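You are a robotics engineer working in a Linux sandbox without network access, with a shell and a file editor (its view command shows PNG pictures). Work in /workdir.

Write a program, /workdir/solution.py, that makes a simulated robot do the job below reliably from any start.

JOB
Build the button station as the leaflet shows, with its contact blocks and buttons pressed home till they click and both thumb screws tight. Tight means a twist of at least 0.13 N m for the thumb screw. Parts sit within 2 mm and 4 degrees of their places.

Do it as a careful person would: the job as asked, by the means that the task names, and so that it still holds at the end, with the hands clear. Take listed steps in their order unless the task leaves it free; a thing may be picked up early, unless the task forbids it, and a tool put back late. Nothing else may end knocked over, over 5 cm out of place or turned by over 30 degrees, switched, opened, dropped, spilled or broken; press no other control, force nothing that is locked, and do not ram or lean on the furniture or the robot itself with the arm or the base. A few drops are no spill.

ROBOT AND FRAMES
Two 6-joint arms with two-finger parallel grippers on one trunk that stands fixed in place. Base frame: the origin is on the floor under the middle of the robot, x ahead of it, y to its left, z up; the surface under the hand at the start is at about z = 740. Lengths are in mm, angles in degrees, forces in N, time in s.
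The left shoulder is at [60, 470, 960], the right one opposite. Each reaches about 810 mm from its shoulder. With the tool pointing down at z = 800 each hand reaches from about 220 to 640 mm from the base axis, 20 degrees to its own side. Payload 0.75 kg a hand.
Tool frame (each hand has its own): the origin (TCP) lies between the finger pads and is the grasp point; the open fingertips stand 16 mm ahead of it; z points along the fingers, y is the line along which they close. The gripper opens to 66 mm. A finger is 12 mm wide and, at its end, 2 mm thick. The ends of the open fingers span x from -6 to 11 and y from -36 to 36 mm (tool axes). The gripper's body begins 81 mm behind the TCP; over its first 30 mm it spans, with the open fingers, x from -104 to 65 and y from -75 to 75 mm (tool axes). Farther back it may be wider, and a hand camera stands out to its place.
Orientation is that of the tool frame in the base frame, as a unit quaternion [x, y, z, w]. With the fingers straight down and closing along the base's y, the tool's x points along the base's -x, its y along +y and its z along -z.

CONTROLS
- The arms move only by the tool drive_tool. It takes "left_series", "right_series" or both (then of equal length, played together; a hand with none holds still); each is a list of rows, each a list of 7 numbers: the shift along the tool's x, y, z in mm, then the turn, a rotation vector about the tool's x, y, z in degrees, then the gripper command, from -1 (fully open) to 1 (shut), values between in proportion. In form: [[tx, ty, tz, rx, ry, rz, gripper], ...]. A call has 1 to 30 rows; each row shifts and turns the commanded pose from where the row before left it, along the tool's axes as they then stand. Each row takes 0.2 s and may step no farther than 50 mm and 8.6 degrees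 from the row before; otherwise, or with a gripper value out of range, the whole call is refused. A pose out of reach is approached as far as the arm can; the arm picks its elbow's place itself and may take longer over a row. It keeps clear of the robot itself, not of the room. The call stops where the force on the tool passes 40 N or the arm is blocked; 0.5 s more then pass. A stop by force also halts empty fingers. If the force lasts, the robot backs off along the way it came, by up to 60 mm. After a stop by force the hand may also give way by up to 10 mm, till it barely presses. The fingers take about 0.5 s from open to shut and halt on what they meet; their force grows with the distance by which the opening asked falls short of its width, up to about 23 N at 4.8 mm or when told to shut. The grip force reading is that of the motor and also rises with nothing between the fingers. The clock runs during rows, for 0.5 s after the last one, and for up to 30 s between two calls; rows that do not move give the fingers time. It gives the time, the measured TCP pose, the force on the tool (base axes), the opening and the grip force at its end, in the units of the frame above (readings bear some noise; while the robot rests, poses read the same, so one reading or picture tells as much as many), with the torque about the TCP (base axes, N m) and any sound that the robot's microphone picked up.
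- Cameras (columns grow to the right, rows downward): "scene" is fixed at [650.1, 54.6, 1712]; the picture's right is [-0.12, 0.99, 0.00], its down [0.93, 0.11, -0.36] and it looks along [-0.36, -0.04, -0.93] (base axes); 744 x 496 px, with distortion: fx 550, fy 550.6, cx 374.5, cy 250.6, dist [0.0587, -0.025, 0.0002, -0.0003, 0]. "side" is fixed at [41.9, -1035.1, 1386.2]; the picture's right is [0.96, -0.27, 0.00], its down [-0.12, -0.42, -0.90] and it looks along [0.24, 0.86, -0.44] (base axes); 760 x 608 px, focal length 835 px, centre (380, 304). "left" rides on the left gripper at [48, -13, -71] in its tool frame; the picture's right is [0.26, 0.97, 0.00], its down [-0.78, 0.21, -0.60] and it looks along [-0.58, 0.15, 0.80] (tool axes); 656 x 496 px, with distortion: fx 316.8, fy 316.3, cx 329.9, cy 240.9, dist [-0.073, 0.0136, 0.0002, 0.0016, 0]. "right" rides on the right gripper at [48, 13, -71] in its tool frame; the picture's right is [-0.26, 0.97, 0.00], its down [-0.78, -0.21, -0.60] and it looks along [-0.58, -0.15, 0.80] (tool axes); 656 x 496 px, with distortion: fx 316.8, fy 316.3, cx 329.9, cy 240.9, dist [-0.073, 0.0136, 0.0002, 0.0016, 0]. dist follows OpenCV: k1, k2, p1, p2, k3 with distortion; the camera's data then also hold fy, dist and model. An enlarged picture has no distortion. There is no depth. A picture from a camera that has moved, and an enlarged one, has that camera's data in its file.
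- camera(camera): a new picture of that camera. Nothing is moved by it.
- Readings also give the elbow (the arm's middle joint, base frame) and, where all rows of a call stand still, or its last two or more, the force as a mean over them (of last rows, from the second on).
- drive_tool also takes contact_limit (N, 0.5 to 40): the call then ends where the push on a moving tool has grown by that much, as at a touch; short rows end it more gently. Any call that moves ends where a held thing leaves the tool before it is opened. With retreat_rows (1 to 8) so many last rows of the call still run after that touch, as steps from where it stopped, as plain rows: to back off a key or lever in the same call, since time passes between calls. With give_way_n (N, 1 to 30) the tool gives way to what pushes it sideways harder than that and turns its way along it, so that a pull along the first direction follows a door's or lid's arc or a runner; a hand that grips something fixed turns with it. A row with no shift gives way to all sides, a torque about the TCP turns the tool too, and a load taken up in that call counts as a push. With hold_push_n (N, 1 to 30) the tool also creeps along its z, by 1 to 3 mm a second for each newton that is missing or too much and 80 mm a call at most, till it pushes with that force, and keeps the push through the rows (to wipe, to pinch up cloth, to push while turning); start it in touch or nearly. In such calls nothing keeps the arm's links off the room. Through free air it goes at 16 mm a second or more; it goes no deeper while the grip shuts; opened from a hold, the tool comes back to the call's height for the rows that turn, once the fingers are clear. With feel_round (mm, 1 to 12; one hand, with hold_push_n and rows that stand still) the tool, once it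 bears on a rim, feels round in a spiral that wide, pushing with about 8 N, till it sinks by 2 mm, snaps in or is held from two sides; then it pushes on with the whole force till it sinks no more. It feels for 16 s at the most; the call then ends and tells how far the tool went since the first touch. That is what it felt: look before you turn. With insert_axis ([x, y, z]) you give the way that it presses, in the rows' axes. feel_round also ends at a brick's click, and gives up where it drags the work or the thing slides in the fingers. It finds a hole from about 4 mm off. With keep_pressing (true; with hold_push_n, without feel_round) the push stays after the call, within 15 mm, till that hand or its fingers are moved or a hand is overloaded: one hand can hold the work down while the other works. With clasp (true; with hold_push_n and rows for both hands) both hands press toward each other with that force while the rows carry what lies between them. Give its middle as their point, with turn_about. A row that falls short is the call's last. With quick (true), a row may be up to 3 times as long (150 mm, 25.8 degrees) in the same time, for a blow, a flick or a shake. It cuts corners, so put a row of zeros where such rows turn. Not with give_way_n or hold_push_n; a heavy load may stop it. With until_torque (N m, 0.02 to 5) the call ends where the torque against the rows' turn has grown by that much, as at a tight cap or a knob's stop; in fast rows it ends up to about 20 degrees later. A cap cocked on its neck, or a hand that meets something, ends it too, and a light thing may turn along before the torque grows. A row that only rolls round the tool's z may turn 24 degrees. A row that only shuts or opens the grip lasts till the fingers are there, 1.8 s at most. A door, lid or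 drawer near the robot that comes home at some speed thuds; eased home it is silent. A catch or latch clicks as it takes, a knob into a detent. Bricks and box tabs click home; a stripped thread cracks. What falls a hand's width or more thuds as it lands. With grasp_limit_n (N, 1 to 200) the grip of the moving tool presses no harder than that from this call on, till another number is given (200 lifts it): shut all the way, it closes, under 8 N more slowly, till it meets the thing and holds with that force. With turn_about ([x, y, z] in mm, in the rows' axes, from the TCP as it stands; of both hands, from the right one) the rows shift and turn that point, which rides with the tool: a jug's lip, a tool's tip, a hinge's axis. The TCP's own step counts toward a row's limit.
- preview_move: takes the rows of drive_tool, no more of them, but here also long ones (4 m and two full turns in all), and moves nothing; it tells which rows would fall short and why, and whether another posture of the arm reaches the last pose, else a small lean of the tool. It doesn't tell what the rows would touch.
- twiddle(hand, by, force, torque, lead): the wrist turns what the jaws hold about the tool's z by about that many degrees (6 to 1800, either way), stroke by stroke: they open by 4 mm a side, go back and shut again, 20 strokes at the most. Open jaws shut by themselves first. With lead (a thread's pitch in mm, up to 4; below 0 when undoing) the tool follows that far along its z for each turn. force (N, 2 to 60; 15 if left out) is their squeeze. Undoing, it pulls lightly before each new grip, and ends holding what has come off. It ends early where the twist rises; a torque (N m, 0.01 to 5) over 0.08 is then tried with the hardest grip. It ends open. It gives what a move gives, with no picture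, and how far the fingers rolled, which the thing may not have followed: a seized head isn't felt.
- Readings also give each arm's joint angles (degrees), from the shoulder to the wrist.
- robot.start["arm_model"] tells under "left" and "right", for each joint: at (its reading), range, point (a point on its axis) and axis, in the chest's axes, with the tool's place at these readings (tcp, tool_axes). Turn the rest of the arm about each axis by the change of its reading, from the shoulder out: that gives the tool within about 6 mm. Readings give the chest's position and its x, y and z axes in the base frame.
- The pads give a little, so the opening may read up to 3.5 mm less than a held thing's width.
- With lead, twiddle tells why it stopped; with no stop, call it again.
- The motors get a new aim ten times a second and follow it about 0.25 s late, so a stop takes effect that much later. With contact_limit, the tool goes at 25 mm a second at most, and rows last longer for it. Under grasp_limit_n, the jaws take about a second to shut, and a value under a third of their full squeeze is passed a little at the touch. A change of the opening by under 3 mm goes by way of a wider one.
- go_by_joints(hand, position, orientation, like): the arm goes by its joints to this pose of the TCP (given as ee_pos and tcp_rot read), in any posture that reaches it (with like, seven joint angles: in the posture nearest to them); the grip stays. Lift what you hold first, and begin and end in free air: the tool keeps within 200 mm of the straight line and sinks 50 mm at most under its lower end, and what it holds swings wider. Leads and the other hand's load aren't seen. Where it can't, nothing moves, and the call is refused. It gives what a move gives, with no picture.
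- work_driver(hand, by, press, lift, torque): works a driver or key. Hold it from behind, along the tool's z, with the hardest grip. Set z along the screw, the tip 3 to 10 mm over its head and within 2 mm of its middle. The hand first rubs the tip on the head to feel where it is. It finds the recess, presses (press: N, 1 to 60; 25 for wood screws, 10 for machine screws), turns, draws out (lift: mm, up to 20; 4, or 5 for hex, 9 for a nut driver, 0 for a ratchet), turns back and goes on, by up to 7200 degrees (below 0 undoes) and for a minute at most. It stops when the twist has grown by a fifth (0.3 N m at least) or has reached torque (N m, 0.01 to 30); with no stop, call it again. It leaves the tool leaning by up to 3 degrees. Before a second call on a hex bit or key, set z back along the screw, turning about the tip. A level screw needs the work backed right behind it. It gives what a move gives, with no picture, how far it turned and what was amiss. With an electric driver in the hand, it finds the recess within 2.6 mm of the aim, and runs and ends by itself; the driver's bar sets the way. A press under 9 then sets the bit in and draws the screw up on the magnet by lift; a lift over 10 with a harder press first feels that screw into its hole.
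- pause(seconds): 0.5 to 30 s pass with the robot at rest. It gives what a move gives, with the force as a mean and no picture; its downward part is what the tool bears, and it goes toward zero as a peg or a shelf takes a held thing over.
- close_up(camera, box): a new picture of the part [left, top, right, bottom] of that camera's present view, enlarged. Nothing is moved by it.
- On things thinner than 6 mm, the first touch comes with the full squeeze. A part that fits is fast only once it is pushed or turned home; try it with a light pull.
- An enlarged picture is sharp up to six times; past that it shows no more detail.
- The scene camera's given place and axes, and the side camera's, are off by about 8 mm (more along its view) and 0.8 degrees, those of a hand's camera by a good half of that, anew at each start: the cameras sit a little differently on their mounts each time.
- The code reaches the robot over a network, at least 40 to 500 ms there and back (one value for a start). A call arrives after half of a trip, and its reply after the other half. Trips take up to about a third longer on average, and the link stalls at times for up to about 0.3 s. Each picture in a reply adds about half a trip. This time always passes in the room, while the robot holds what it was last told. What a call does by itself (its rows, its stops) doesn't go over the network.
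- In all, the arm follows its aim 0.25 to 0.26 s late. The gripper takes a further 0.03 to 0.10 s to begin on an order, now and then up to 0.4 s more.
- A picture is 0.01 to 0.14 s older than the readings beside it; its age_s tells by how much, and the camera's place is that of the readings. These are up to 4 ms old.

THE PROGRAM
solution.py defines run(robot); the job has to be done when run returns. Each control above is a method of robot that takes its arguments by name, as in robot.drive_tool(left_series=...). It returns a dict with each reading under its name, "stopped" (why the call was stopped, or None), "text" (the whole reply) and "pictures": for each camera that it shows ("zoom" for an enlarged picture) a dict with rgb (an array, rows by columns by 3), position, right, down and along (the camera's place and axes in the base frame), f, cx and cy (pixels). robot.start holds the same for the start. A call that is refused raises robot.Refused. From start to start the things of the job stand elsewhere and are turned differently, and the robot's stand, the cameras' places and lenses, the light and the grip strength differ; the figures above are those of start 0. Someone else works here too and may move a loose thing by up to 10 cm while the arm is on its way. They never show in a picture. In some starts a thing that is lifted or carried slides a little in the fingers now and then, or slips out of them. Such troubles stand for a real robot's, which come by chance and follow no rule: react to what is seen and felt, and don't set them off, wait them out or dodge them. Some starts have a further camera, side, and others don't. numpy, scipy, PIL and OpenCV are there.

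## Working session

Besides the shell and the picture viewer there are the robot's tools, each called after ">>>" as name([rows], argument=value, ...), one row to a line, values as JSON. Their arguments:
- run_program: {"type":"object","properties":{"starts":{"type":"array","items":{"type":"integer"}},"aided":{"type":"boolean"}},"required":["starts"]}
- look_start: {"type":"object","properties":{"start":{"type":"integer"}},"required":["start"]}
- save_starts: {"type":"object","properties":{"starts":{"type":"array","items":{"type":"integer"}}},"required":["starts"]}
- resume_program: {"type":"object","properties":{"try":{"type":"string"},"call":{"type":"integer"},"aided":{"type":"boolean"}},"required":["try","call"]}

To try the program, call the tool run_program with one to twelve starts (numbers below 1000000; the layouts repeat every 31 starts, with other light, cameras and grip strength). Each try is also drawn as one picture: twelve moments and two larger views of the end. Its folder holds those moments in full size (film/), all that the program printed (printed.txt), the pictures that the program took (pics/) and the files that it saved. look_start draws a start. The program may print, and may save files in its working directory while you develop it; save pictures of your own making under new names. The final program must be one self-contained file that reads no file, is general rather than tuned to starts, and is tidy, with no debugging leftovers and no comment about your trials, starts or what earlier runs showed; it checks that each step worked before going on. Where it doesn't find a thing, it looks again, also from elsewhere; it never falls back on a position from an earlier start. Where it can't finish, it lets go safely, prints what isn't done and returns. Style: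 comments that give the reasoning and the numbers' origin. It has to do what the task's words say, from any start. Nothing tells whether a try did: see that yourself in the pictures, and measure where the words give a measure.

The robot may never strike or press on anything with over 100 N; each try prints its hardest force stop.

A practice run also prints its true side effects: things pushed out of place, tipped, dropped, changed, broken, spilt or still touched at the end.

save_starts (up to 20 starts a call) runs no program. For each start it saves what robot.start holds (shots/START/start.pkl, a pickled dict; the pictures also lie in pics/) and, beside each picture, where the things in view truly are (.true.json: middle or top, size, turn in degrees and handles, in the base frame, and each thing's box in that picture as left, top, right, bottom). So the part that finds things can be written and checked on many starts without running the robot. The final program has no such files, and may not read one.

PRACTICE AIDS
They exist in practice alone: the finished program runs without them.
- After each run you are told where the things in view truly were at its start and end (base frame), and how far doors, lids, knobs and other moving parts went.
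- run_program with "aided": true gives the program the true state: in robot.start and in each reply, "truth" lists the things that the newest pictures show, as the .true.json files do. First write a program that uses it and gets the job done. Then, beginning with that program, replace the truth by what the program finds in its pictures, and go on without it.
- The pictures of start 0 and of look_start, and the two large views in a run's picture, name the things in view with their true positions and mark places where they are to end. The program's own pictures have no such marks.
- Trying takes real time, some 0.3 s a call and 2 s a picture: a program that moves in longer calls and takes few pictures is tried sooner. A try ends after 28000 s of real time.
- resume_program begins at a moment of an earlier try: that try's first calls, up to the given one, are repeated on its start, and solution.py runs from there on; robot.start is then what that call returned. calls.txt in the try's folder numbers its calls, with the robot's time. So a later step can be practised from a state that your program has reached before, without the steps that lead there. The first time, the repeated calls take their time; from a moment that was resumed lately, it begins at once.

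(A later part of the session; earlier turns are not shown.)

```bash
cd /workdir; cat src/h_arm.py
```

```text
# ----------------------------------------------------------------------------------------------
# Moving an arm. All poses here are true ones; the readings' offsets are taken off on the way out.
# ----------------------------------------------------------------------------------------------

class Trouble(Exception):
    """A step did not go as it should."""


# A fit or a search for a pose that has no solution counts as such a step, too.
SETBACKS = (Trouble, ValueError)


class Arm:
    """Each soft joint rests SAG below its aim and trails it by DRAG, in the way it last moved
    (its lean). Rows are steps from the robot's last command, so that is tracked as `aim`."""

    SAG = np.array([0, 1.2, 0.45, 0, 0, 0])
    DRAG = np.array([0.12, 0.62, 0.38, 0.15, 0.15, 0.13])
    # N mm for each degree that a joint is held back from its aim, measured against a fixed stop.
    STIFFNESS = np.array([750, 4600, 4000, 180, 650, 180.0])
    ROLL_FRICTION = 0.7     # degrees by which the last joint may trail with nothing to turn

    def __init__(self, world, side):
        self.world, self.side, self.robot = world, side, world.robot
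        self.opening, self.lean, self.aim = OPEN, np.zeros(6), None
        # What it carries, the tool's pose in that part's frame, and the opening as it was taken.
        self.part, self.hold, self.held_gap = None, None, 0.0
        self.parked = False
        self.note(self.robot.start)

    def note(self, reply):
        self.q = self.world.postures[self.side] = np.delete(reply[f"{self.side}_joint angles"], 2)
        self.gap = self.world.gaps[self.side] = reply[f"{self.side}_finger_gap"]
        self.torque = np.array(reply[f"{self.side}_torque"])
        return reply

    @property
    def offsets(self):
        return self.world.x[World.JOINTS[self.side]]

    @property
    def tool(self):
        return forward(self.side, self.q + self.offsets)

    def joints(self, T):
        return inverse(self.side, T) - self.offsets

    def demand(self, q):
        if not np.isfinite(q).all():
            raise Trouble(f"the {self.side} arm cannot reach where it has to go")

    def aimed(self):
        """The joints' aims. After a stop they can only be guessed from where the joints rest."""
        if self.aim is None:
            self.aim = forward(self.side, self.q - self.SAG + self.DRAG * self.lean)
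        return inverse(self.side, self.aim)

    def held_up(self):
        """Whether the hand rests on something. Friction alone keeps the shoulder a degree short at most."""
        return (self.aimed() + self.SAG - self.DRAG * self.lean - self.q)[1] > 1.4

    def within_reach(self, T):
        """Raised, a stretched arm may fall short; it then draws in a little."""
        for _ in range(100):
            if inverse(self.side, T)[2] > 15:
                break
            T = shift(3 * unit((shoulder(self.side) - apply(T, -HAND_LENGTH * Z)) * [1, 1, 0])) @ T
        return T

    def upright(self, R, point):
        """The pose rolled like R with the fingers' ends at a point; a stretched arm has to lean."""
        T = pose(align(R[:, 2], -Z) @ R, point)
        lean = unit(np.cross(Z, shoulder(self.side) - point))
        poses = [nudge(T, np.r_[0, 0, 0, a * lean]) @ shift(-FINGER_END * Z) for a in range(15)]
        return next((S for S in poses if self.joints(S)[2] > 36), poses[-1])

    def jump(self, q):
        """Go by joints, through free air. That also sets the command to a known pose."""
        lean, aim = np.where(np.abs(q - self.q) > 2, np.sign(q - self.q), 0), forward(self.side, q - self.SAG)
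        try:
            reply = self.note(self.robot.go_by_joints(
                hand=self.side, position=aim[:3, 3].tolist(), like=np.insert(q, 2, 0).tolist(),
                orientation=Rotation.from_matrix(aim[:3, :3]).as_quat().tolist()))
        except self.robot.Refused:
            return False
        self.lean, self.aim = lean, None if reply["stopped"] else aim
        return not reply["stopped"]

    def send(self, rows):
        """Drive the tool; gives the reason if the robot stopped short."""
        grip = 1 - 2 * self.opening / OPEN
        rows = [[*map(float, row), grip] for row in rows]
        self.parked = False
        try:
            reply = self.note(self.robot.drive_tool(**{f"{self.side}_series": rows}))
        except self.robot.Refused as refusal:
            self.aim = None
            raise Trouble(f"a move of the {self.side} arm was refused: {refusal}") from None
        self.world.heard += str(reply.get("heard") or "")
        if reply["stopped"] or "out of reach" in reply["text"]:
            self.aim = None
        if self.part and self.gap < min(self.held_gap / 2, 3):
            lost, self.part = self.part, None
            raise Trouble(f"the {lost.name} has left the jaws")
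        return reply["stopped"]

    def steer(self, aims, step):
        """Move the joints' aims through these angles, straight from each to the next, step mm a row."""
        self.demand(aims)
        rows = []
        for aim in aims:
            goal = forward(self.side, aim)
            whole = untwist(inv(self.aim) @ goal)
            n = int(max(norm(whole[:3]) / step, norm(whole[3:]) / min(8.2, step / 2))) + 1
            stations = [self.aim @ twist(whole * k / n) for k in range(n + 1)]
            rows += [untwist(inv(a) @ b) for a, b in zip(stations, stations[1:])]
            self.aim = goal
        for k in range(0, len(rows), 30):
            stopped = self.send(rows[k:k + 30])
            if stopped:
                return stopped

    def follow(self, path, step=42, pushes=None):
        """Go through these joint readings; gives the reason if the robot stopped short.

        pushes: by how much more the joints are to aim at each of them, to bear on something.
        """
        aim, last, aims = self.aimed(), self.q, []
        for q, push in zip(path, np.zeros_like(path) if pushes is None else pushes):
            lean = np.where(np.abs(q - last) > 0.02, np.sign(q - last), self.lean)
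            # The shoulder's friction is worth 5 N, which a hand that bears down must not lose.
            if pushes is not None and (q - last)[1] > -0.4:
                lean[1] = 1
            slack = self.DRAG * (lean - self.lean)
            # The slack of joints that turn back is taken up first, so that all start together.
            if np.abs(slack[1:3]).max() > 0.3 and pushes is None:
                aims.append(aim + slack)
            aim, self.lean, last = aim + slack + q - last, lean, q
            aims.append(aim + push)
        return self.steer(aims, step)

    def rise(self, height):
        """Move straight up."""
        path = [self.within_reach(shift(z * Z) @ self.tool) for z in np.linspace(0, height, 4)[1:]]
        return self.follow(self.joints(np.array(path)), 16)

    def roll(self, by):
        """Turn the last joint alone; gives the twist (N m) that it then has beyond its friction."""
        self.aimed()
        n = int(abs(by) / 24) + 1
        self.aim = self.aim @ turn(by * Z)
        if self.send([[0, 0, 0, 0, 0, by / n]] * n):
            raise Trouble(f"the {self.side} hand was stopped as it turned")
        self.lean[5] = np.sign(by) * SIDE[self.side]
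        return (self.lean[5] * (self.aimed() - self.q)[5] - self.ROLL_FRICTION) * self.STIFFNESS[5] / 1000

    def rates(self, q, point):
        """How a point of the tool moves and turns for a degree of each joint."""
        here, *near = (forward(self.side, q + self.offsets + d) @ shift(point)
                       for d in np.vstack([0 * q, 0.01 * np.eye(6)]))
        return np.column_stack([np.r_[T[:3, 3] - here[:3, 3], rotvec(T @ inv(here))] for T in near]) * 100

    def toward(self, goal, point, q):
        """The readings, near q, that put a point of the tool where it is with the tool at goal.

        Waist and elbow stick and slip by several millimetres, so they stay as they are wherever
        the wrist can make up for it by leaning a degree or so.
        """
        wanted = self.joints(goal)
        self.demand(wanted)
        J = self.rates(wanted, point) * np.array([[10], [10], [10], [1], [1], [1.5]])
        for moving in ([1, 3, 4, 5], [0, 1, 3, 4, 5]):
            off = q - wanted
            off[moving] -= np.linalg.lstsq(J[:, moving], J @ off, rcond=None)[0]
            if norm(J @ off) < 1.7:
                return wanted + off
        return wanted

    def creep(self, goal, point=PADS):
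        """A short, exact move."""
        return self.follow([self.toward(goal, point, self.q)], 8)

    def run_up(self, q, point):
        """A resting joint stays put till its aim is 0.6 degrees off, and then leaps. After a longer
        way it stops where it should, so it first backs off, to the side that lifts the point."""
        shoulder_too = 0 != q[1] - self.q[1] < 0.8
        back = 1.3 * np.sign(self.rates(q, point)[2] + 0.3) * [0, shoulder_too, 0, 1, 1, 1]
        return self.follow([q + back, q], 8)

    def bear(self, steps, point):
        """Go through (tool pose, force) pairs, from free air. The arm is a spring, so the force is
        had by aiming beyond the pose; a hand that meets nothing goes that much too far."""
        path, pushes = [self.q], []
        for T, force in steps:
            path.append(self.toward(T, point, path[-1]))
            pushes.append(self.rates(path[-1], point)[:3].T @ force * np.degrees(1) / self.STIFFNESS)
        return self.follow(path[1:], 8, pushes)

    def relax(self):
        """Aim each joint where it is, so that nothing springs when the jaws open."""
        self.lean = np.zeros(6)
        if self.aim is not None:
            self.steer([self.q - self.SAG], 20)

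    def travel(self, goal):
        """Go to a pose by the joints' shortest way, raised over whatever lies between."""
        terrain, start, end = Terrain(self.world, self.part), self.q + self.offsets, inverse(self.side, goal)
        self.demand(end)
        fine = np.linspace(start, end, 60)
        poses = np.array([forward(self.side, q) for q in fine])
        load = [apply(inv(self.hold), self.part.kind.points)] if self.part else []
        need = np.maximum(16 - terrain.headroom(poses, max(self.gap, self.opening), load), 0)
        lift = np.minimum(np.maximum.accumulate(need), np.maximum.accumulate(need[::-1])[::-1])
        # As few stations as rows are needed, each as high as its neighbourhood asks.
        rows = sum(max(norm(d[:3]) / 40, norm(d[3:]) / 7.6) for d in map(untwist, inv(poses[:-1]) @ poses[1:]))
        n = int(rows) + 1
        lift = maximum_filter1d(lift, 2 * (30 // n) + 1, mode="nearest")
        path = []
        for s in np.linspace(0, 1, n + 1):
            T = forward(self.side, start + s * (end - start))
            T[2, 3] += np.interp(s, np.linspace(0, 1, 60), lift)
            path.append(self.within_reach(T))
        path = path[int(lift[0] == 0):] + [goal] * int(lift[-1] > 0)
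        stopped = self.follow(self.joints(np.array(path)))
        if stopped:
            raise Trouble(f"the {self.side} arm was stopped on its way: {stopped}")

    def grip(self, opening):
        self.opening = min(opening, OPEN)
        self.send([np.zeros(6)])

    def park(self):
        """High up beside the table's near corner, where it hides nothing from the scene camera."""
        if not self.parked:
            s = SIDE[self.side]
            goal = pose(rot(-20 * s * Z) @ rot(180 * Y), [260, -560 * s, 1080])
            if self.tool[2, 3] < 990 or not self.jump(self.joints(goal)):
                self.travel(goal)
            self.parked = True

    def look(self):
        """A picture from this hand, which also tells better than the readings where the hand is."""
        world = self.world
        held = self.part and (self.part.meshes, inv(self.hold @ world.mount(self.side)))
        # A picture is a little older than its readings, and the arm may still have been swinging.
        for _ in range(2):
            picture = world.shoot(self.side)
            self.q = picture.q
            picture.placed = world.learn(picture, held=held)
            if picture.placed:
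                break
        else:
            # Either the board hardly shows, or it has been pushed.
            doubt = world.P.copy()
            world.loosen(World.BOARD, [4, 4, 0.7])
            picture.placed = world.learn(picture, search=True, held=held)
            world.P = world.P if picture.placed else doubt
        picture.tool = picture.pose @ inv(world.mount(self.side))
        return picture

    def viewpoints(self, point, distance):
        """Free poses from which this hand's camera has a point in the middle of its picture."""
        poses = np.array([turn(Z * yaw) @ turn(Y * (180 + pitch))
                          for yaw in range(0, 360, 20) for pitch in (-25, 0, 25)])
        poses[:, :3, 3] = point - (poses @ MOUNT[self.side] @ shift(distance * Z))[:, :3, 3]
        free = Terrain(self.world, self.part).headroom(poses, OPEN) > 25
        return poses[free & (strain(self.joints(poses)) < 2)]

    def overlook(self, part, take):
        """Up to three free poses from which to look at a part, the one most like the grasp first.

        The part is to show a little above the picture's middle, clear of the fingers.
        """
        middle = apply(part.pose, (part.kind.points.min(0) + part.kind.points.max(0)) / 2)
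        sight = MOUNT[self.side] @ turn(17 * X)
        leans = [pose(align(take[:3, 2], unit(take[:3, 2] - k * Z)) @ take[:3, :3]) for k in (0, 2)]
        rolls = [turn(Z * yaw) @ leans[1] for yaw in (40, -40, 80, -80, 180)]
        rolls += [turn(Z * yaw) @ turn(Y * (180 + pitch)) for yaw in range(0, 360, 30) for pitch in (35, -35)]
        terrain, found = Terrain(self.world), []
        for R in leans + rolls:
            poses = np.array([shift(middle) @ R @ shift(-apply(sight, distance * Z))
                              for distance in (150, 175, 200, 230)])
            found += list(poses[(terrain.headroom(poses, OPEN) > 4) & (strain(self.joints(poses)) < 5)][:1])

        def way(T):
            return middle - (T @ sight)[:3, 3]

        def effort(T):
            # From above, a white button hardly stands out from the table; a slant shows its stem.
            return norm(self.joints(T) - self.joints(views[-1])) + 200 * (angle(way(T), -Z) < 35)

        views = found[:1]
        while found and len(views) < 3:
            found = [T for T in found if angle(way(T), way(views[-1])) > 25]
            views += sorted(found, key=effort)[:1]
        return views
```

```bash
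cd /workdir; sed -n 1,320p src/i_job.py
```

```text
# ----------------------------------------------------------------------------------------------
# The job
# ----------------------------------------------------------------------------------------------

# How a part goes into its place, corner first: the corner of its lower edge (x, y), how far that
# is tipped down (degrees, along x and y), how far it is held back from its wall at first (mm),
# how deep the part goes (mm), and the force that presses it home (N). Blocks click at about 8 N.
# The cover goes over a rim and not into one, so its corner is held outward.
ENTRY = {BLOCK: ((17, 8.9), (3, 6), (2.6, 3.5), POCKET_TOP - FLOOR, 16),
         BUTTON: ((0, 10.8), (0, 6), (0, 1.5), STEM, 16),
         MUSHROOM: ((0, 10.8), (0, 6), (0, 1.5), STEM, 16),
         COVER: ((29, 116), (5, 2.4), (-3.5, -3.5), RIM - LEDGE, 6)}
# A screw's tip stands this high when the thread takes, and this high when its collar is down.
STANDING, SEATED, PITCH = 14.0, 10.1, 0.8
STROKE = 330.0      # degrees; the last joint has 350
TIGHT = 0.13        # N m


class Job:
    def __init__(self, robot):
        self.robot, self.world = robot, World(robot)
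        self.arms = {side: Arm(self.world, side) for side in SIDE}
        self.failed = {part: [] for part in self.world.parts}       # moves that went wrong
        self.misses, self.drift = 0, 0 * Z      # tries with the present hold, and how far off they came
        self.keep_free, self.stuck = None, []   # for moving parts out of each other's way

    def use(self, side):
        """One arm works at a time, while the other is parked."""
        for other in self.arms.values():
            if other.side != side:
                other.park()
        return self.arms.get(side)

    def prepare(self):
        """Find the board, and from it how each arm's readings and camera are off."""
        world, start = self.world, self.robot.start["pictures"]
        self.use(None)
        for _ in range(3):
            scene = world.shoot("scene")
            if world.find_board(scene):
                break
        else:
            raise Trouble("the kit's board was not found")
        world.table = world.x[:2].copy()
        world.balance(scene)
        world.find_leaflet(scene)
        # One fixed camera cannot tell its own shift from the board's as well as it seems to.
        world.P = np.diag(World.DOUBT ** 2)
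        for side in SIDE:
            self.calibrate(self.use(side), world.develop(side, start[side]))
        self.use(None)
        scene = world.shoot("scene")
        world.learn(scene, search=True)
        world.table = world.x[:2].copy()
        world.find_leaflet(scene)
        self.survey(scene)

    def calibrate(self, arm, picture):
        """Fit the fingers and the board in pictures from postures as unlike as can be."""
        world, used, fingers = self.world, [], False
        for _ in range(9):
            world.balance(picture)
            if fingers:
                world.learn(picture, fingers=True)
            fingers = fingers or world.find_fingers(picture)
            if fingers and world.learn(picture, search=True):
                used.append(picture.q)
                world.balance(picture)
            elif used:
                # An earlier picture may have been misread.
                world.loosen(World.BOARD, [4, 4, 0.7])
                world.loosen(World.JOINTS[arm.side], World.DOUBT[World.JOINTS[arm.side]] / 2)
            if len(used) == 4:
                return
            spots = apply(world.board(), [[-30, y * SIDE[arm.side], BOARD_Z] for y in (-20, -120)])
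            poses = np.concatenate([arm.viewpoints(spot, 250) for spot in spots])
            poses = poses[poses[:, 2, 3] > BOARD_Z + 110]
            unlike = (arm.joints(poses)[:, None] - (used + [picture.q])) * [1, 1, 1, 1.5, 1, 0.4]
            arm.travel(poses[norm(unlike, axis=2).min(1).argmax()])
            picture = world.shoot(arm.side)
        raise Trouble(f"the {arm.side} hand's camera does not make out the board")

    def scene_tiles(self, scene):
        """Enlarged pictures, 300 mm high, that cover the board and the table round it."""
        for x in (-100, 115):
            for y in (-120, 120, -360, 360):
                centre = apply(inv(scene.pose) @ self.world.board(), [x, y, BOARD_Z])
                half = scene.f * 150 / centre[2] * scene.size / scene.size[1]
                uv = np.clip(scene.project(centre), half, scene.size - half)
                yield self.world.shoot("scene", np.r_[uv - half, uv + half])

    def survey(self, scene=None):
        """Find all loose parts anew, from the fixed camera."""
        world = self.world
        self.use(None)
        if scene is None:
            scene = world.shoot("scene")
            if not world.learn(scene):
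                world.find_board(scene)
            world.find_leaflet(scene)
        wanted = [p for p in world.parts if p.seat is None]
        for part in wanted:
            part.pose, part.checked = None, False
        share_out(world, [scene], [p for p in wanted if p.kind is COVER])
        share_out(world, self.scene_tiles(scene), [p for p in wanted if p.kind is not COVER])

    def search(self):
        """Parts that the fixed camera does not show are looked for with the hands' cameras."""
        world = self.world
        self.survey()
        parts = [p for p in world.parts if p.seat is None]
        for side, x, y in ((side, x, y) for y in (70, 270) for side in SIDE for x in (-100, 110)):
            missing = [p for p in parts if p.pose is None]
            if not missing:
                break
            arm = self.use(side)
            arm.opening = OPEN
            poses = arm.viewpoints(apply(world.board(), [x, -y * SIDE[side], BOARD_Z]), 240)
            if len(poses):
                arm.travel(poses[norm(arm.joints(poses) - arm.q, axis=1).argmin()])
                share_out(world, [arm.look()], missing)
        for part in parts:
            part.sought = part.pose is None
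            if part.sought:
                world.empty.clear()

    # -- Taking a part ---------------------------------------------------------------------------

    def examine(self, part, arm, take=None):
        """Look at the part from close by, with the hand that is to take it."""
        world, kind = self.world, part.kind
        arm.opening = OPEN
        if take is None:
            take = turn(heading(part.centre - shoulder(arm.side)) * Z) @ turn(160 * Y)
        things, point = world.fixed() + world.loose(but=part), part.centre
        for view in arm.overlook(part, take):
            arm.travel(view)
            picture = arm.look()
            found = identify(world, picture, point, [kind], things, 14, (part.colour, part.pose))
            found = [f for f in found if f.plain and f.support > 0.33]
            mine = [f for f in found if f.colour == part.colour and f.score > found[0].score - 15]
            self.log_found(part, found)
            if mine:
                part.pose, part.checked, part.sought = kind.likest(mine[0].pose, part.pose), True, False
                return
            # Seen from afar, two colours may have been mixed up.
            for other in world.parts if found else []:
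                if (other.kind, other.colour, other.seat is None) == (kind, found[0].colour, True):
                    part.pose, other.pose, other.checked = other.pose, found[0].pose, True
                    return
            # It may have rolled or been moved, and show elsewhere in the picture.
            before, part.pose = part.pose, None
            share_out(world, [picture], [part])
            if part.pose is not None and norm(part.centre - point) > 10:
                return
            part.pose = before
        part.pose = None
        world.empty.append(point)
        raise Trouble(f"the {part.name} is not where it was")

    def take(self, part, move):
        arm = self.use(move.side)
        arm.opening, part.checked = min(move.width + PLAY, OPEN), False
        arm.travel(shift(42 * Z) @ move.take)
        if any(arm.creep(shift(height * Z) @ move.take) for height in (26, 10, 0)):
            raise Trouble(f"the hand met something on its way to the {part.name}")
        # Now and then the shoulder or the elbow sticks some millimetres short.
        if norm((arm.tool - move.take)[:3, 3]) > 2.2:
            self.log_take(untwist(inv(move.take) @ arm.tool))
            arm.creep(move.take)
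        tool = arm.tool
        self.log_take(untwist(inv(move.take) @ tool))
        arm.grip(0)
        # The pads give, so the opening reads a little less than the width.
        if not max(move.width - 4, 1.2) < arm.gap < move.width + 3:
            raise Trouble(f"the jaws did not close on the {part.name} as they should")
        # The closing jaws have centred the part and turned it square to them.
        hold = inv(part.kind.likest(part.pose, move.take @ inv(move.grasp))) @ tool
        line, pads = move.grasp[:3, 1], apply(hold, PADS)
        pads -= line * ((pads - apply(move.grasp, PADS)) @ line)
        arm.hold = pose(align(hold[:3, 1], line) @ hold[:3, :3], pads) @ shift(-PADS)
        arm.part, arm.held_gap, part.pose, part.clicked = part, arm.gap, None, False

    def inspect(self, arm):
        """A picture that tells both where the hand is and how the part sits in it."""
        world, part = self.world, arm.part
        picture = arm.look()
        pads, held = inv(world.mount(arm.side)) @ shift(PADS), shift(-PADS) @ inv(arm.hold)
        behind = world.backdrop(picture, world.fixed() + world.loose())

        def fitted(doubt):
            return Fit([picture], lambda x: [[(part.meshes, pads @ twist(x * doubt) @ held)] + behind],
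                       6, spacing=5, tolerance=22)

        # Most likely it sits as it did. But it may have slid or pivoted, or have been caught askew.
        fit = fitted([0.5, 0.3, 0.5, 0.4, 0.7, 0.7]).refine((6, 4, 3))
        for doubt, enough in (([3.5, 0.3, 3.5, 0.7, 8, 1.5], 1), ([5, 1, 5, 7, 18, 9], 0.5)):
            if fit.support < enough:
                other = fitted(doubt).search().refine((10, 6, 4, 3))
                fit = other if other.support > fit.support + 0.15 else fit
        self.last = fit
        picture.shows_part = fit.support > 0.25
        if picture.shows_part:
            arm.hold = inv(world.mount(arm.side) @ fit.place(fit.x)[0][0][1])
        return picture

    def held_at(self, arm):
        """The held part's pose in the station's frame, by a picture."""
        picture = self.inspect(arm)
        if not picture.shows_part:
            raise Trouble(f"the {arm.part.name} does not show between the fingers")
        return inv(self.world.station()) @ picture.tool @ inv(arm.hold)

    def measure(self, arm, part, heights=(0,)):
        """See where a part that was put into the station is: at its seat, or that much higher."""
        world, seat = self.world, part.seat
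        part.pose, part.seat = world.station() @ seat, None
        picture = arm.look()
        if not picture.placed:
            part.pose, part.seat = None, seat
            self.survey()
            raise Trouble(f"the {arm.side} hand's camera does not make out the station")
        part.pose = world.station() @ seat
        patch = patch_round(world, picture, part.centre, part.kind.radius + 6 + max(heights),
                            world.fixed() + world.loose(but=part))
        found = lodged(world, patch, part, seat, heights)
        self.last = found.fit
        self.log_measure(part, seat, found)
        if found.support < 0.3:
            part.pose = None
            raise Trouble(f"the {part.name} is not where it was put")
        part.pose = found.pose
        return picture

    # -- Putting a part down or in ---------------------------------------------------------------

    def line_up(self, arm, sight, tolerance, slack=(6, 4.5)):
        """Correct the hand by pictures. sight() gives the tool's pose, the pose that it should have
        and the point of it that matters most. slack: by how much it may stay too high and too low.

        Gives the turn and shift from where the tool is to where the joints' readings put it.
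        """
        for tries in range(10):
            tool, wanted, point = sight()
            error = arm.tool @ inv(tool)
            change = arm.toward(error @ wanted, point, arm.q) - arm.q
            rates = arm.rates(arm.q, point)[:3]
            # The shoulder cannot make small steps, and a little more or less height is harmless.
            change[1] *= not -slack[0] < rates[2, 1] * change[1] < slack[1]
            miss = norm(rates @ change)
            self.log_aim(apply(wanted, point) - apply(tool, point), np.r_[miss, change])
            if miss < tolerance + 0.12 * tries:
                return error
            # The wrist stops within about 0.7 mm by chance, so half of a small miss is not to be chased.
            if arm.run_up(arm.q + change * (0.6 if miss < 2 else 1), point) or arm.held_up():
                break
        raise Trouble(f"the {arm.side} hand could not be lined up")

    def aim(self, arm, goal, point, tolerance):
        """Line the held part up with the pose goal(); `point` of it matters most."""
        part, planned = arm.part, arm.hold @ shift(PADS)

        def sight():
            picture = self.inspect(arm)
            if not (picture.placed and picture.shows_part):
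                raise Trouble(f"the picture does not show both the {part.name} and its place")
            slid = untwist(inv(planned) @ arm.hold @ shift(PADS))
            if norm(slid[:3]) > 5 or norm(slid[3:]) > 10:
                raise Trouble(f"the {part.name} has slid in the jaws")
            wanted = part.kind.likest(goal(), picture.tool @ inv(arm.hold))
            return picture.tool, wanted @ arm.hold, apply(inv(arm.hold), point)

        return self.line_up(arm, sight, tolerance)

    def release(self, arm):
        """Open a little and rise straight up."""
        arm.relax()
        arm.part = None
        arm.grip(arm.gap + PLAY + 1)
        if arm.rise(45):
            raise Trouble(f"the {arm.side} hand did not come clear")
        # The board is light and gives a little whenever something on it is pushed.
        self.world.loosen(World.BOARD, [1, 1, 0.2])
        self.world.loosen(World.BASE, [0.3, 0.3, 0.15])

    def set_down(self, arm, goal):
        part, planned = arm.part, arm.hold
        arm.travel(shift(25 * Z) @ goal @ planned)
        tool = self.inspect(arm).tool
        error = arm.tool @ inv(tool)
        # The hand keeps to the pose that was found free, however the part has turned in it.
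        lying = goal @ planned @ inv(arm.hold)
        drop = apply(lying, part.kind.points)[:, 2].min() - apply(goal, part.kind.points)[:, 2].min()
        tool = error @ shift(-min(drop, 3) * Z) @ goal @ planned
        arm.bear([(shift(8 * Z) @ tool, 0 * Z), (tool, -2 * Z)], PADS)
        part.pose = shift(-drop * Z) @ lying
        self.release(arm)

    def enter(self, arm, seat):
        """Put the held part into its place in the station.

        The fits are within tenths of a millimetre, finer than the arm can aim; and as it gives
        way sideways at 0.1 N/mm, it cannot slide a part round in search of a hole either. So the
        part is tipped till one corner dips in anywhere, pushed to that corner's walls and righted.
        """
        world, part = self.world, arm.part
        corner, tilt, back, depth, press = ENTRY[part.kind]
        # Tipped toward the shoulder, the hand has less far to reach.
        signs = np.sign(apply(inv(world.station() @ seat), shoulder(arm.side)))[:2]
        corner, tilt, back = (np.r_[signs * v, 0] for v in (corner, tilt, back))

        def at(height, held_back, tipped):
            return (world.station() @ seat @ shift(corner - held_back * back + height * Z)
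                    @ turn(tipped * np.cross(Z, tilt)) @ shift(-corner))

        # It is lined up just above the base's rim, or the cover.
        hover = max(depth, RIM - seat[2, 3]) + 7
        arm.travel(at(hover + 14, 1, 1) @ arm.hold)
```

```bash
cd /workdir; sed -n 321,620p src/i_job.py
```

```text
        error = self.aim(arm, lambda: at(hover, 1, 1), corner, 0.9)
        push = (world.station() @ seat)[:3, :3] @ np.sign(back)
        # The first step is held for a while, as the shoulder is slower than the wrist.
        steps = 3 * [(at(depth - 1.6, 1, 1), -3 * Z)] + [
            (at(depth - 2.5, 0, 1), 2 * push - 3 * Z), (at(depth - 3, 0, 1), 2.5 * push - 3 * Z),
            (at(depth - 4.5, 0, 0), 1.5 * push - 5 * Z), (at(0, 0, 0), -6 * Z), (at(0, 0, 0), -press * Z)]
        arm.bear([(error @ T @ arm.hold, force) for T, force in steps], apply(inv(arm.hold), corner))
        part.clicked = "snap" in world.heard and part.kind is not COVER
        self.log_enter(arm, seat)
        reached = np.eye(4) if part.clicked else inv(seat) @ self.held_at(arm)
        if angle(reached[:3, 2], Z) > 12:
            self.misses += 3
            raise Trouble(f"the {part.name} has jammed and turned in the jaws")
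        if reached[2, 3] > 0.7 * depth:
            raise Trouble(f"the {part.name} has missed its place")
        # A block clicks as it gets home, but a button up to 2 mm before that.
        part.seat, part.done, part.presses = seat, part.clicked and part.kind is BLOCK, 0
        self.release(arm)

    def claim(self, part):
        """Note it if a part stands in its place, for pulling it out could lift the whole station.

        Gives how much too high it stands then. The cover is 6 mm high while it sits on the rim.
        """
        if part.pose is not None and part.kind is not SCREW:
            seat, points = self.seat(part), part.kind.points
            seen = part.kind.likest(inv(self.world.station()) @ part.pose, seat)
            off = apply(seen, points) - apply(seat, points)
            highest = 3 if part.kind is COVER else ENTRY[part.kind][3] - 1
            if off[:, 2].max() < highest and np.abs(off[:, :2]).max() < 4:
                part.pose, part.seat = None, seat
                return off[:, 2].mean()

    def hover(self, point):
        """Bring the nearer hand upright over a point, its last joint in the middle of its range."""
        arm = self.use(min(SIDE, key=lambda side: norm(shoulder(side) - point)))
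        q = arm.joints(arm.upright(rot(180 * Y), point)) * [1, 1, 1, 1, 1, 0]
        arm.opening = 45
        arm.travel(arm.upright(forward(arm.side, q + arm.offsets)[:3, :3], point + 30 * Z))
        return arm

    def press_home(self, part):
        """Look at a part that stands in its place, and press on it with shut fingers till it is home."""
        world, tip = self.world, np.array([PADS[0], 0, FINGER_END])
        top = part.seat[:3, 3] + part.kind.points[:, 2].max() * Z
        arm = self.hover(apply(world.station(), top + 5 * Z))
        picture = self.measure(arm, part, np.arange(0, ENTRY[part.kind][3] + 1, 3))
        height = self.claim(part)
        if height is None:
            raise Trouble(f"the {part.name} does not stand in its place")
        # The cover has no latch. Another part must have been pressed, and have clicked or look to be
        # right down. With only one of these signs, it is pressed a few times more.
        signs = int(part.clicked) + int(height < 1.2)
        part.done = part.kind is COVER or part.presses >= (np.inf, 3, 1)[signs]
        if part.done:
            return
        if part.presses > 5:
            raise Trouble(f"the {part.name} does not click")
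        tool = arm.upright(picture.tool[:3, :3], apply(world.station(), top)) @ shift(-PADS[0] * X)
        tool = arm.tool @ inv(picture.tool) @ tool
        arm.grip(0)
        arm.creep(shift((height + 18) * Z) @ tool, tip)
        arm.run_up(arm.toward(shift((height + 10) * Z) @ tool, tip, arm.q), tip)
        arm.bear([(shift((height + 2) * Z) @ tool, -3 * Z), (tool, -(22 + 2 * part.presses) * Z)], tip)
        part.clicked, part.presses = part.clicked or "snap" in world.heard, part.presses + 1
        arm.relax()
        arm.rise(35)

    def stand(self, arm, seat):
        """Put the held screw through the cover and let it drop into its insert."""
        world, part = self.world, arm.part

        def at(height):
            return world.station() @ shift((height - seat[2, 3]) * Z - self.drift) @ seat

        # The last bit is by the shoulder alone, as the wrist would leap; so the tip waits on that arc.
        arm.travel(at(COVER_TOP + 22) @ arm.hold)
        arc = arm.rates(arm.q, apply(inv(arm.hold), 0 * Z))[:3, 1]
        error = self.aim(arm, lambda: shift(arc * 8 / arc[2]) @ at(COVER_TOP), 0 * Z, 0.5)
        tip = apply(inv(arm.hold), 0 * Z)
        above = apply(inv(error @ at(COVER_TOP)) @ arm.tool, tip)[2]
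        q = arm.q - (above + 3) / arc[2] * np.eye(6)[1]
        arm.follow([q, arm.toward(error @ at(COVER_TOP - 8) @ arm.hold, tip, q)], 5)
        reached = self.held_at(arm)
        self.log_stand(reached)
        if COVER_TOP - 3.5 < reached[2, 3] < COVER_TOP - 1.2:
            arm.follow([arm.q - 5 / arc[2] * np.eye(6)[1]], 5)
            reached = self.held_at(arm)
            self.log_stand(reached)
        off = (reached - seat)[:3, 3] * [1, 1, 0]
        if reached[2, 3] > COVER_TOP - 3.5 or norm(off) > 3.5:
            # With the same hold it would come down much the same way again.
            self.drift = self.drift + 0.6 * np.clip(off, -2.5, 2.5)
            raise Trouble(f"the {part.name} has missed its hole")
        arm.creep(error @ at(seat[2, 3]) @ arm.hold, apply(inv(arm.hold), 0 * Z))
        part.seat = shift([0, seat[1, 3], STANDING])
        self.release(arm)

    def tighten(self, screw):
        """Turn a standing screw home in strokes of the last joint, with the hand upright over it."""
        world, y, wide = self.world, screw.seat[1, 3], 19.5 + PLAY + 1
        # The fingers' ends reach to 2 mm short of the head's underside.
        arm = self.hover(apply(world.station() @ screw.seat, 48 * Z))

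        def sight():
            picture = self.measure(arm, screw)
            height = screw.pose[2, 3] - BOARD_Z
            if height > STANDING + 4:
                raise Trouble(f"the {screw.name} does not stand in its insert")
            ends, screw.pose, screw.seat = screw.centre - 4 * Z, None, shift([0, y, height])
            return picture.tool, arm.upright(picture.tool[:3, :3], ends), 12 * Z

        def shut():
            arm.grip(0)
            if not 16 < arm.gap < 22:
                raise Trouble(f"the jaws did not close on the head of the {screw.name}")

        def proof():
            """The highest twist before the pads slip. They grip best on the head's flats, which
            come every 30 degrees. The joint's lag and the torque reading must both bear it out."""
            shut()
            highest = max(min(arm.roll(3), -arm.torque @ arm.tool[:3, 2] - 0.03) for _ in range(10))
            arm.grip(wide)
            arm.roll(-30)
            self.log_twist(highest)
            return highest

        tool = sight()[1]
        if arm.creep(shift(12 * Z) @ tool) or arm.creep(tool):
            raise Trouble(f"the hand met something on its way to the {screw.name}")
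        proofs = []
        for _ in range(20):
            self.line_up(arm, sight, 1.0, (2.5, 3.5))
            arm.opening = wide
            arm.roll(-STROKE / 2)
            shut()
            # Jaws that turn on round a tight head roll off it, so only the first turns are quick.
            turned = np.clip((screw.seat[2, 3] - SEATED - 0.8) / PITCH * 360, 20, STROKE)
            felt = arm.roll(turned)
            while turned <= STROKE - 20 and felt < 0.09 and arm.gap > 17:
                felt, turned = arm.roll(20), turned + 20
            arm.grip(wide)
            arm.roll(STROKE / 2 - turned)
            self.log_twist(felt, turned)
            if felt >= 0.09 and screw.seat[2, 3] < SEATED + 1.8:
                proofs += [proof(), proof()]
            # Two good readings will do, and so will many that are only just good.
            if sum(p > TIGHT + 0.03 for p in proofs) >= 2 or sum(p > TIGHT for p in proofs) >= 5:
                screw.seat, screw.done = shift([0, y, SEATED]), True
                return self.release(arm)
        raise Trouble(f"the {screw.name} does not come tight")

    # -- The whole -------------------------------------------------------------------------------

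    def seat(self, part):
        """Where a part is to be let go, in the station's frame."""
        if part.kind is COVER:
            return shift(LEDGE * Z)
        if part.kind is not SCREW:
            return shift([0, SLOT_Y[part.colour], FLOOR if part.kind is BLOCK else COVER_TOP - STEM])
        taken = [s.seat[1, 3] for s in self.world.screws if s.seat is not None]
        where = self.holder.tool if part.pose is None else part.pose
        near = (inv(self.world.station()) @ where)[1, 3]
        return shift([0, min((y for y in SCREW_Y if y not in taken), key=lambda y: abs(y - near)), 20])

    @property
    def holder(self):
        return next((arm for arm in self.arms.values() if arm.part), None)

    def choose(self, parts):
        """The part that is easiest to take; or another that is in its way and is worth moving."""
        def effort(part):
            planner = Planner(self.world, part)
            costs, tools = planner.start(self.failed[part])
            costs = costs + planner.costs
            return costs.min(), tools.reshape(-1, 4, 4)[costs.argmin()]

        efforts = {part: effort(part)[0] - part.checked * 3 for part in parts}
        part = chosen = min(efforts, key=efforts.get)
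        least = efforts[part]
        for other in self.world.parts if least > 2 * TRANSFER_COST else []:
            if other not in parts + self.stuck and other.pose is not None and norm(other.centre - part.centre) < 250:
                kept, other.pose = other.pose, None
                (eased, tool), other.pose = effort(part), kept
                eased += effort(other)[0] + TRANSFER_COST - other.checked * 3
                if eased < least:
                    hand = apply(tool, np.vstack([BODY, both_fingers(np.vstack([TIP, HEEL]), OPEN)]))
                    chosen, least, self.keep_free = other, eased, hand[hand[:, 2] < BOARD_Z + 75]
        return chosen

    def advance(self, parts):
        """Do the one thing that comes next, whatever has happened so far."""
        world, arm = self.world, self.holder
        for part in parts:
            self.claim(part)
        standing = [p for p in parts if p.seat is not None]
        if standing and not arm:
            return (self.tighten if standing[0].kind is SCREW else self.press_home)(standing[0])
        if not arm:
            lost = [p for p in world.parts if p.seat is None and p.pose is None]
            if any(not p.sought for p in lost) or all(p in lost for p in parts):
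                self.search()
                if all(p.pose is None for p in parts):
                    raise Trouble("a part is nowhere to be seen")
                return
            parts = [p for p in parts if p.pose is not None]
        part = arm.part if arm else self.choose(parts)
        seat = self.seat(part)
        # A hold that has failed again and again is given up, and the part taken anew.
        aside = self.keep_free if part not in parts else [0 * Z] if arm and self.misses > 3 else None
        move = Planner(world, part, arm).next_move(world.station() @ seat, self.failed[part], aside)
        self.log_move(part, move)
        if move is None and arm:
            return self.let_go(arm)
        if move is None and part not in parts:
            return self.stuck.append(part)
        if move is None and not part.checked:
            return self.examine(part, self.use(min(SIDE, key=lambda side: norm(shoulder(side) - part.centre))))
        if move is None:
            part.pose = None
            raise Trouble(f"no way was found to take the {part.name}")
        if not arm:
            if not part.checked:
                return self.examine(part, self.use(move.side), move.take)
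            self.failed[part].append(move)
            self.take(part, move)
            arm, self.misses, self.drift = self.holder, 0, 0 * Z
        self.misses += 1
        if move.final:
            seat = part.kind.likest(seat, inv(world.station()) @ move.goal)
            (self.stand if part.kind is SCREW else self.enter)(arm, seat)
        else:
            self.set_down(arm, move.goal)
        self.failed[part] = []

    def let_go(self, arm):
        """Lay the held part, as it hangs, on the nearest level place that has room for it."""
        part = arm.part
        hanging = arm.tool @ inv(arm.hold)
        goals = [part.kind.resting(hanging[:3, :3], spot[:2], spot[2]) for spot, _ in Terrain(self.world).spots()]
        costs = Planner(self.world, part).cost(arm.side, shift(6 * Z) @ np.array(goals) @ arm.hold,
                                               np.full(len(goals), arm.gap))
        if np.isfinite(costs.min()):
            return self.set_down(arm, goals[costs.argmin()])
        self.release(arm)

    def recover(self):
        """Get each hand clear of whatever it was at, and its command in step with its joints."""
        for arm in self.arms.values():
            for step in (arm.relax, lambda: arm.grip(0 if arm.part else max(arm.gap + PLAY, 30)),
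                         lambda: arm.rise(np.clip(BOARD_Z + 130 - arm.tool[2, 3], 5, 50)),
                         lambda: arm.jump(arm.q)):
                if not arm.parked:
                    with suppress(*SETBACKS):
                        step()

    def build(self):
        """The leaflet's steps in their order; within a step the parts go in as they come."""
        world = self.world
        self.prepare()
        for parts in (world.blocks, [world.cover], world.screws, world.buttons):
            troubles = 0
            for _ in range(40 + 20 * len(parts)):
                world.heard = ""
                try:
                    self.advance([p for p in parts if not p.done])
                except SETBACKS as trouble:
                    self.log_trouble(trouble)
                    troubles += 1
                    self.recover()
                # A pop is a latch that has let go again, and there is no telling which.
                for part in parts if "pop" in world.heard else []:
                    part.done, part.clicked, part.presses = part.done and part.kind in (COVER, SCREW), False, 0
                if all(p.done for p in parts) or troubles > 16 + 4 * len(parts):
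                    break
            if not all(p.done for p in parts):
                raise Trouble("too much went wrong")

    def finish(self):
        if self.holder:
            with suppress(*SETBACKS):
                self.let_go(self.holder)
        for arm in self.arms.values():
            with suppress(*SETBACKS):
                arm.park()


def run(robot):
    job = Job(robot)
    try:
        job.build()
    except SETBACKS as trouble:
        print(f"Given up: {trouble}.")
        job.recover()
    job.finish()
    left = [part.name for part in job.world.parts if not part.done]
    print(f"Not done: {', '.join(left)}." if left else "The button station is built.")
```

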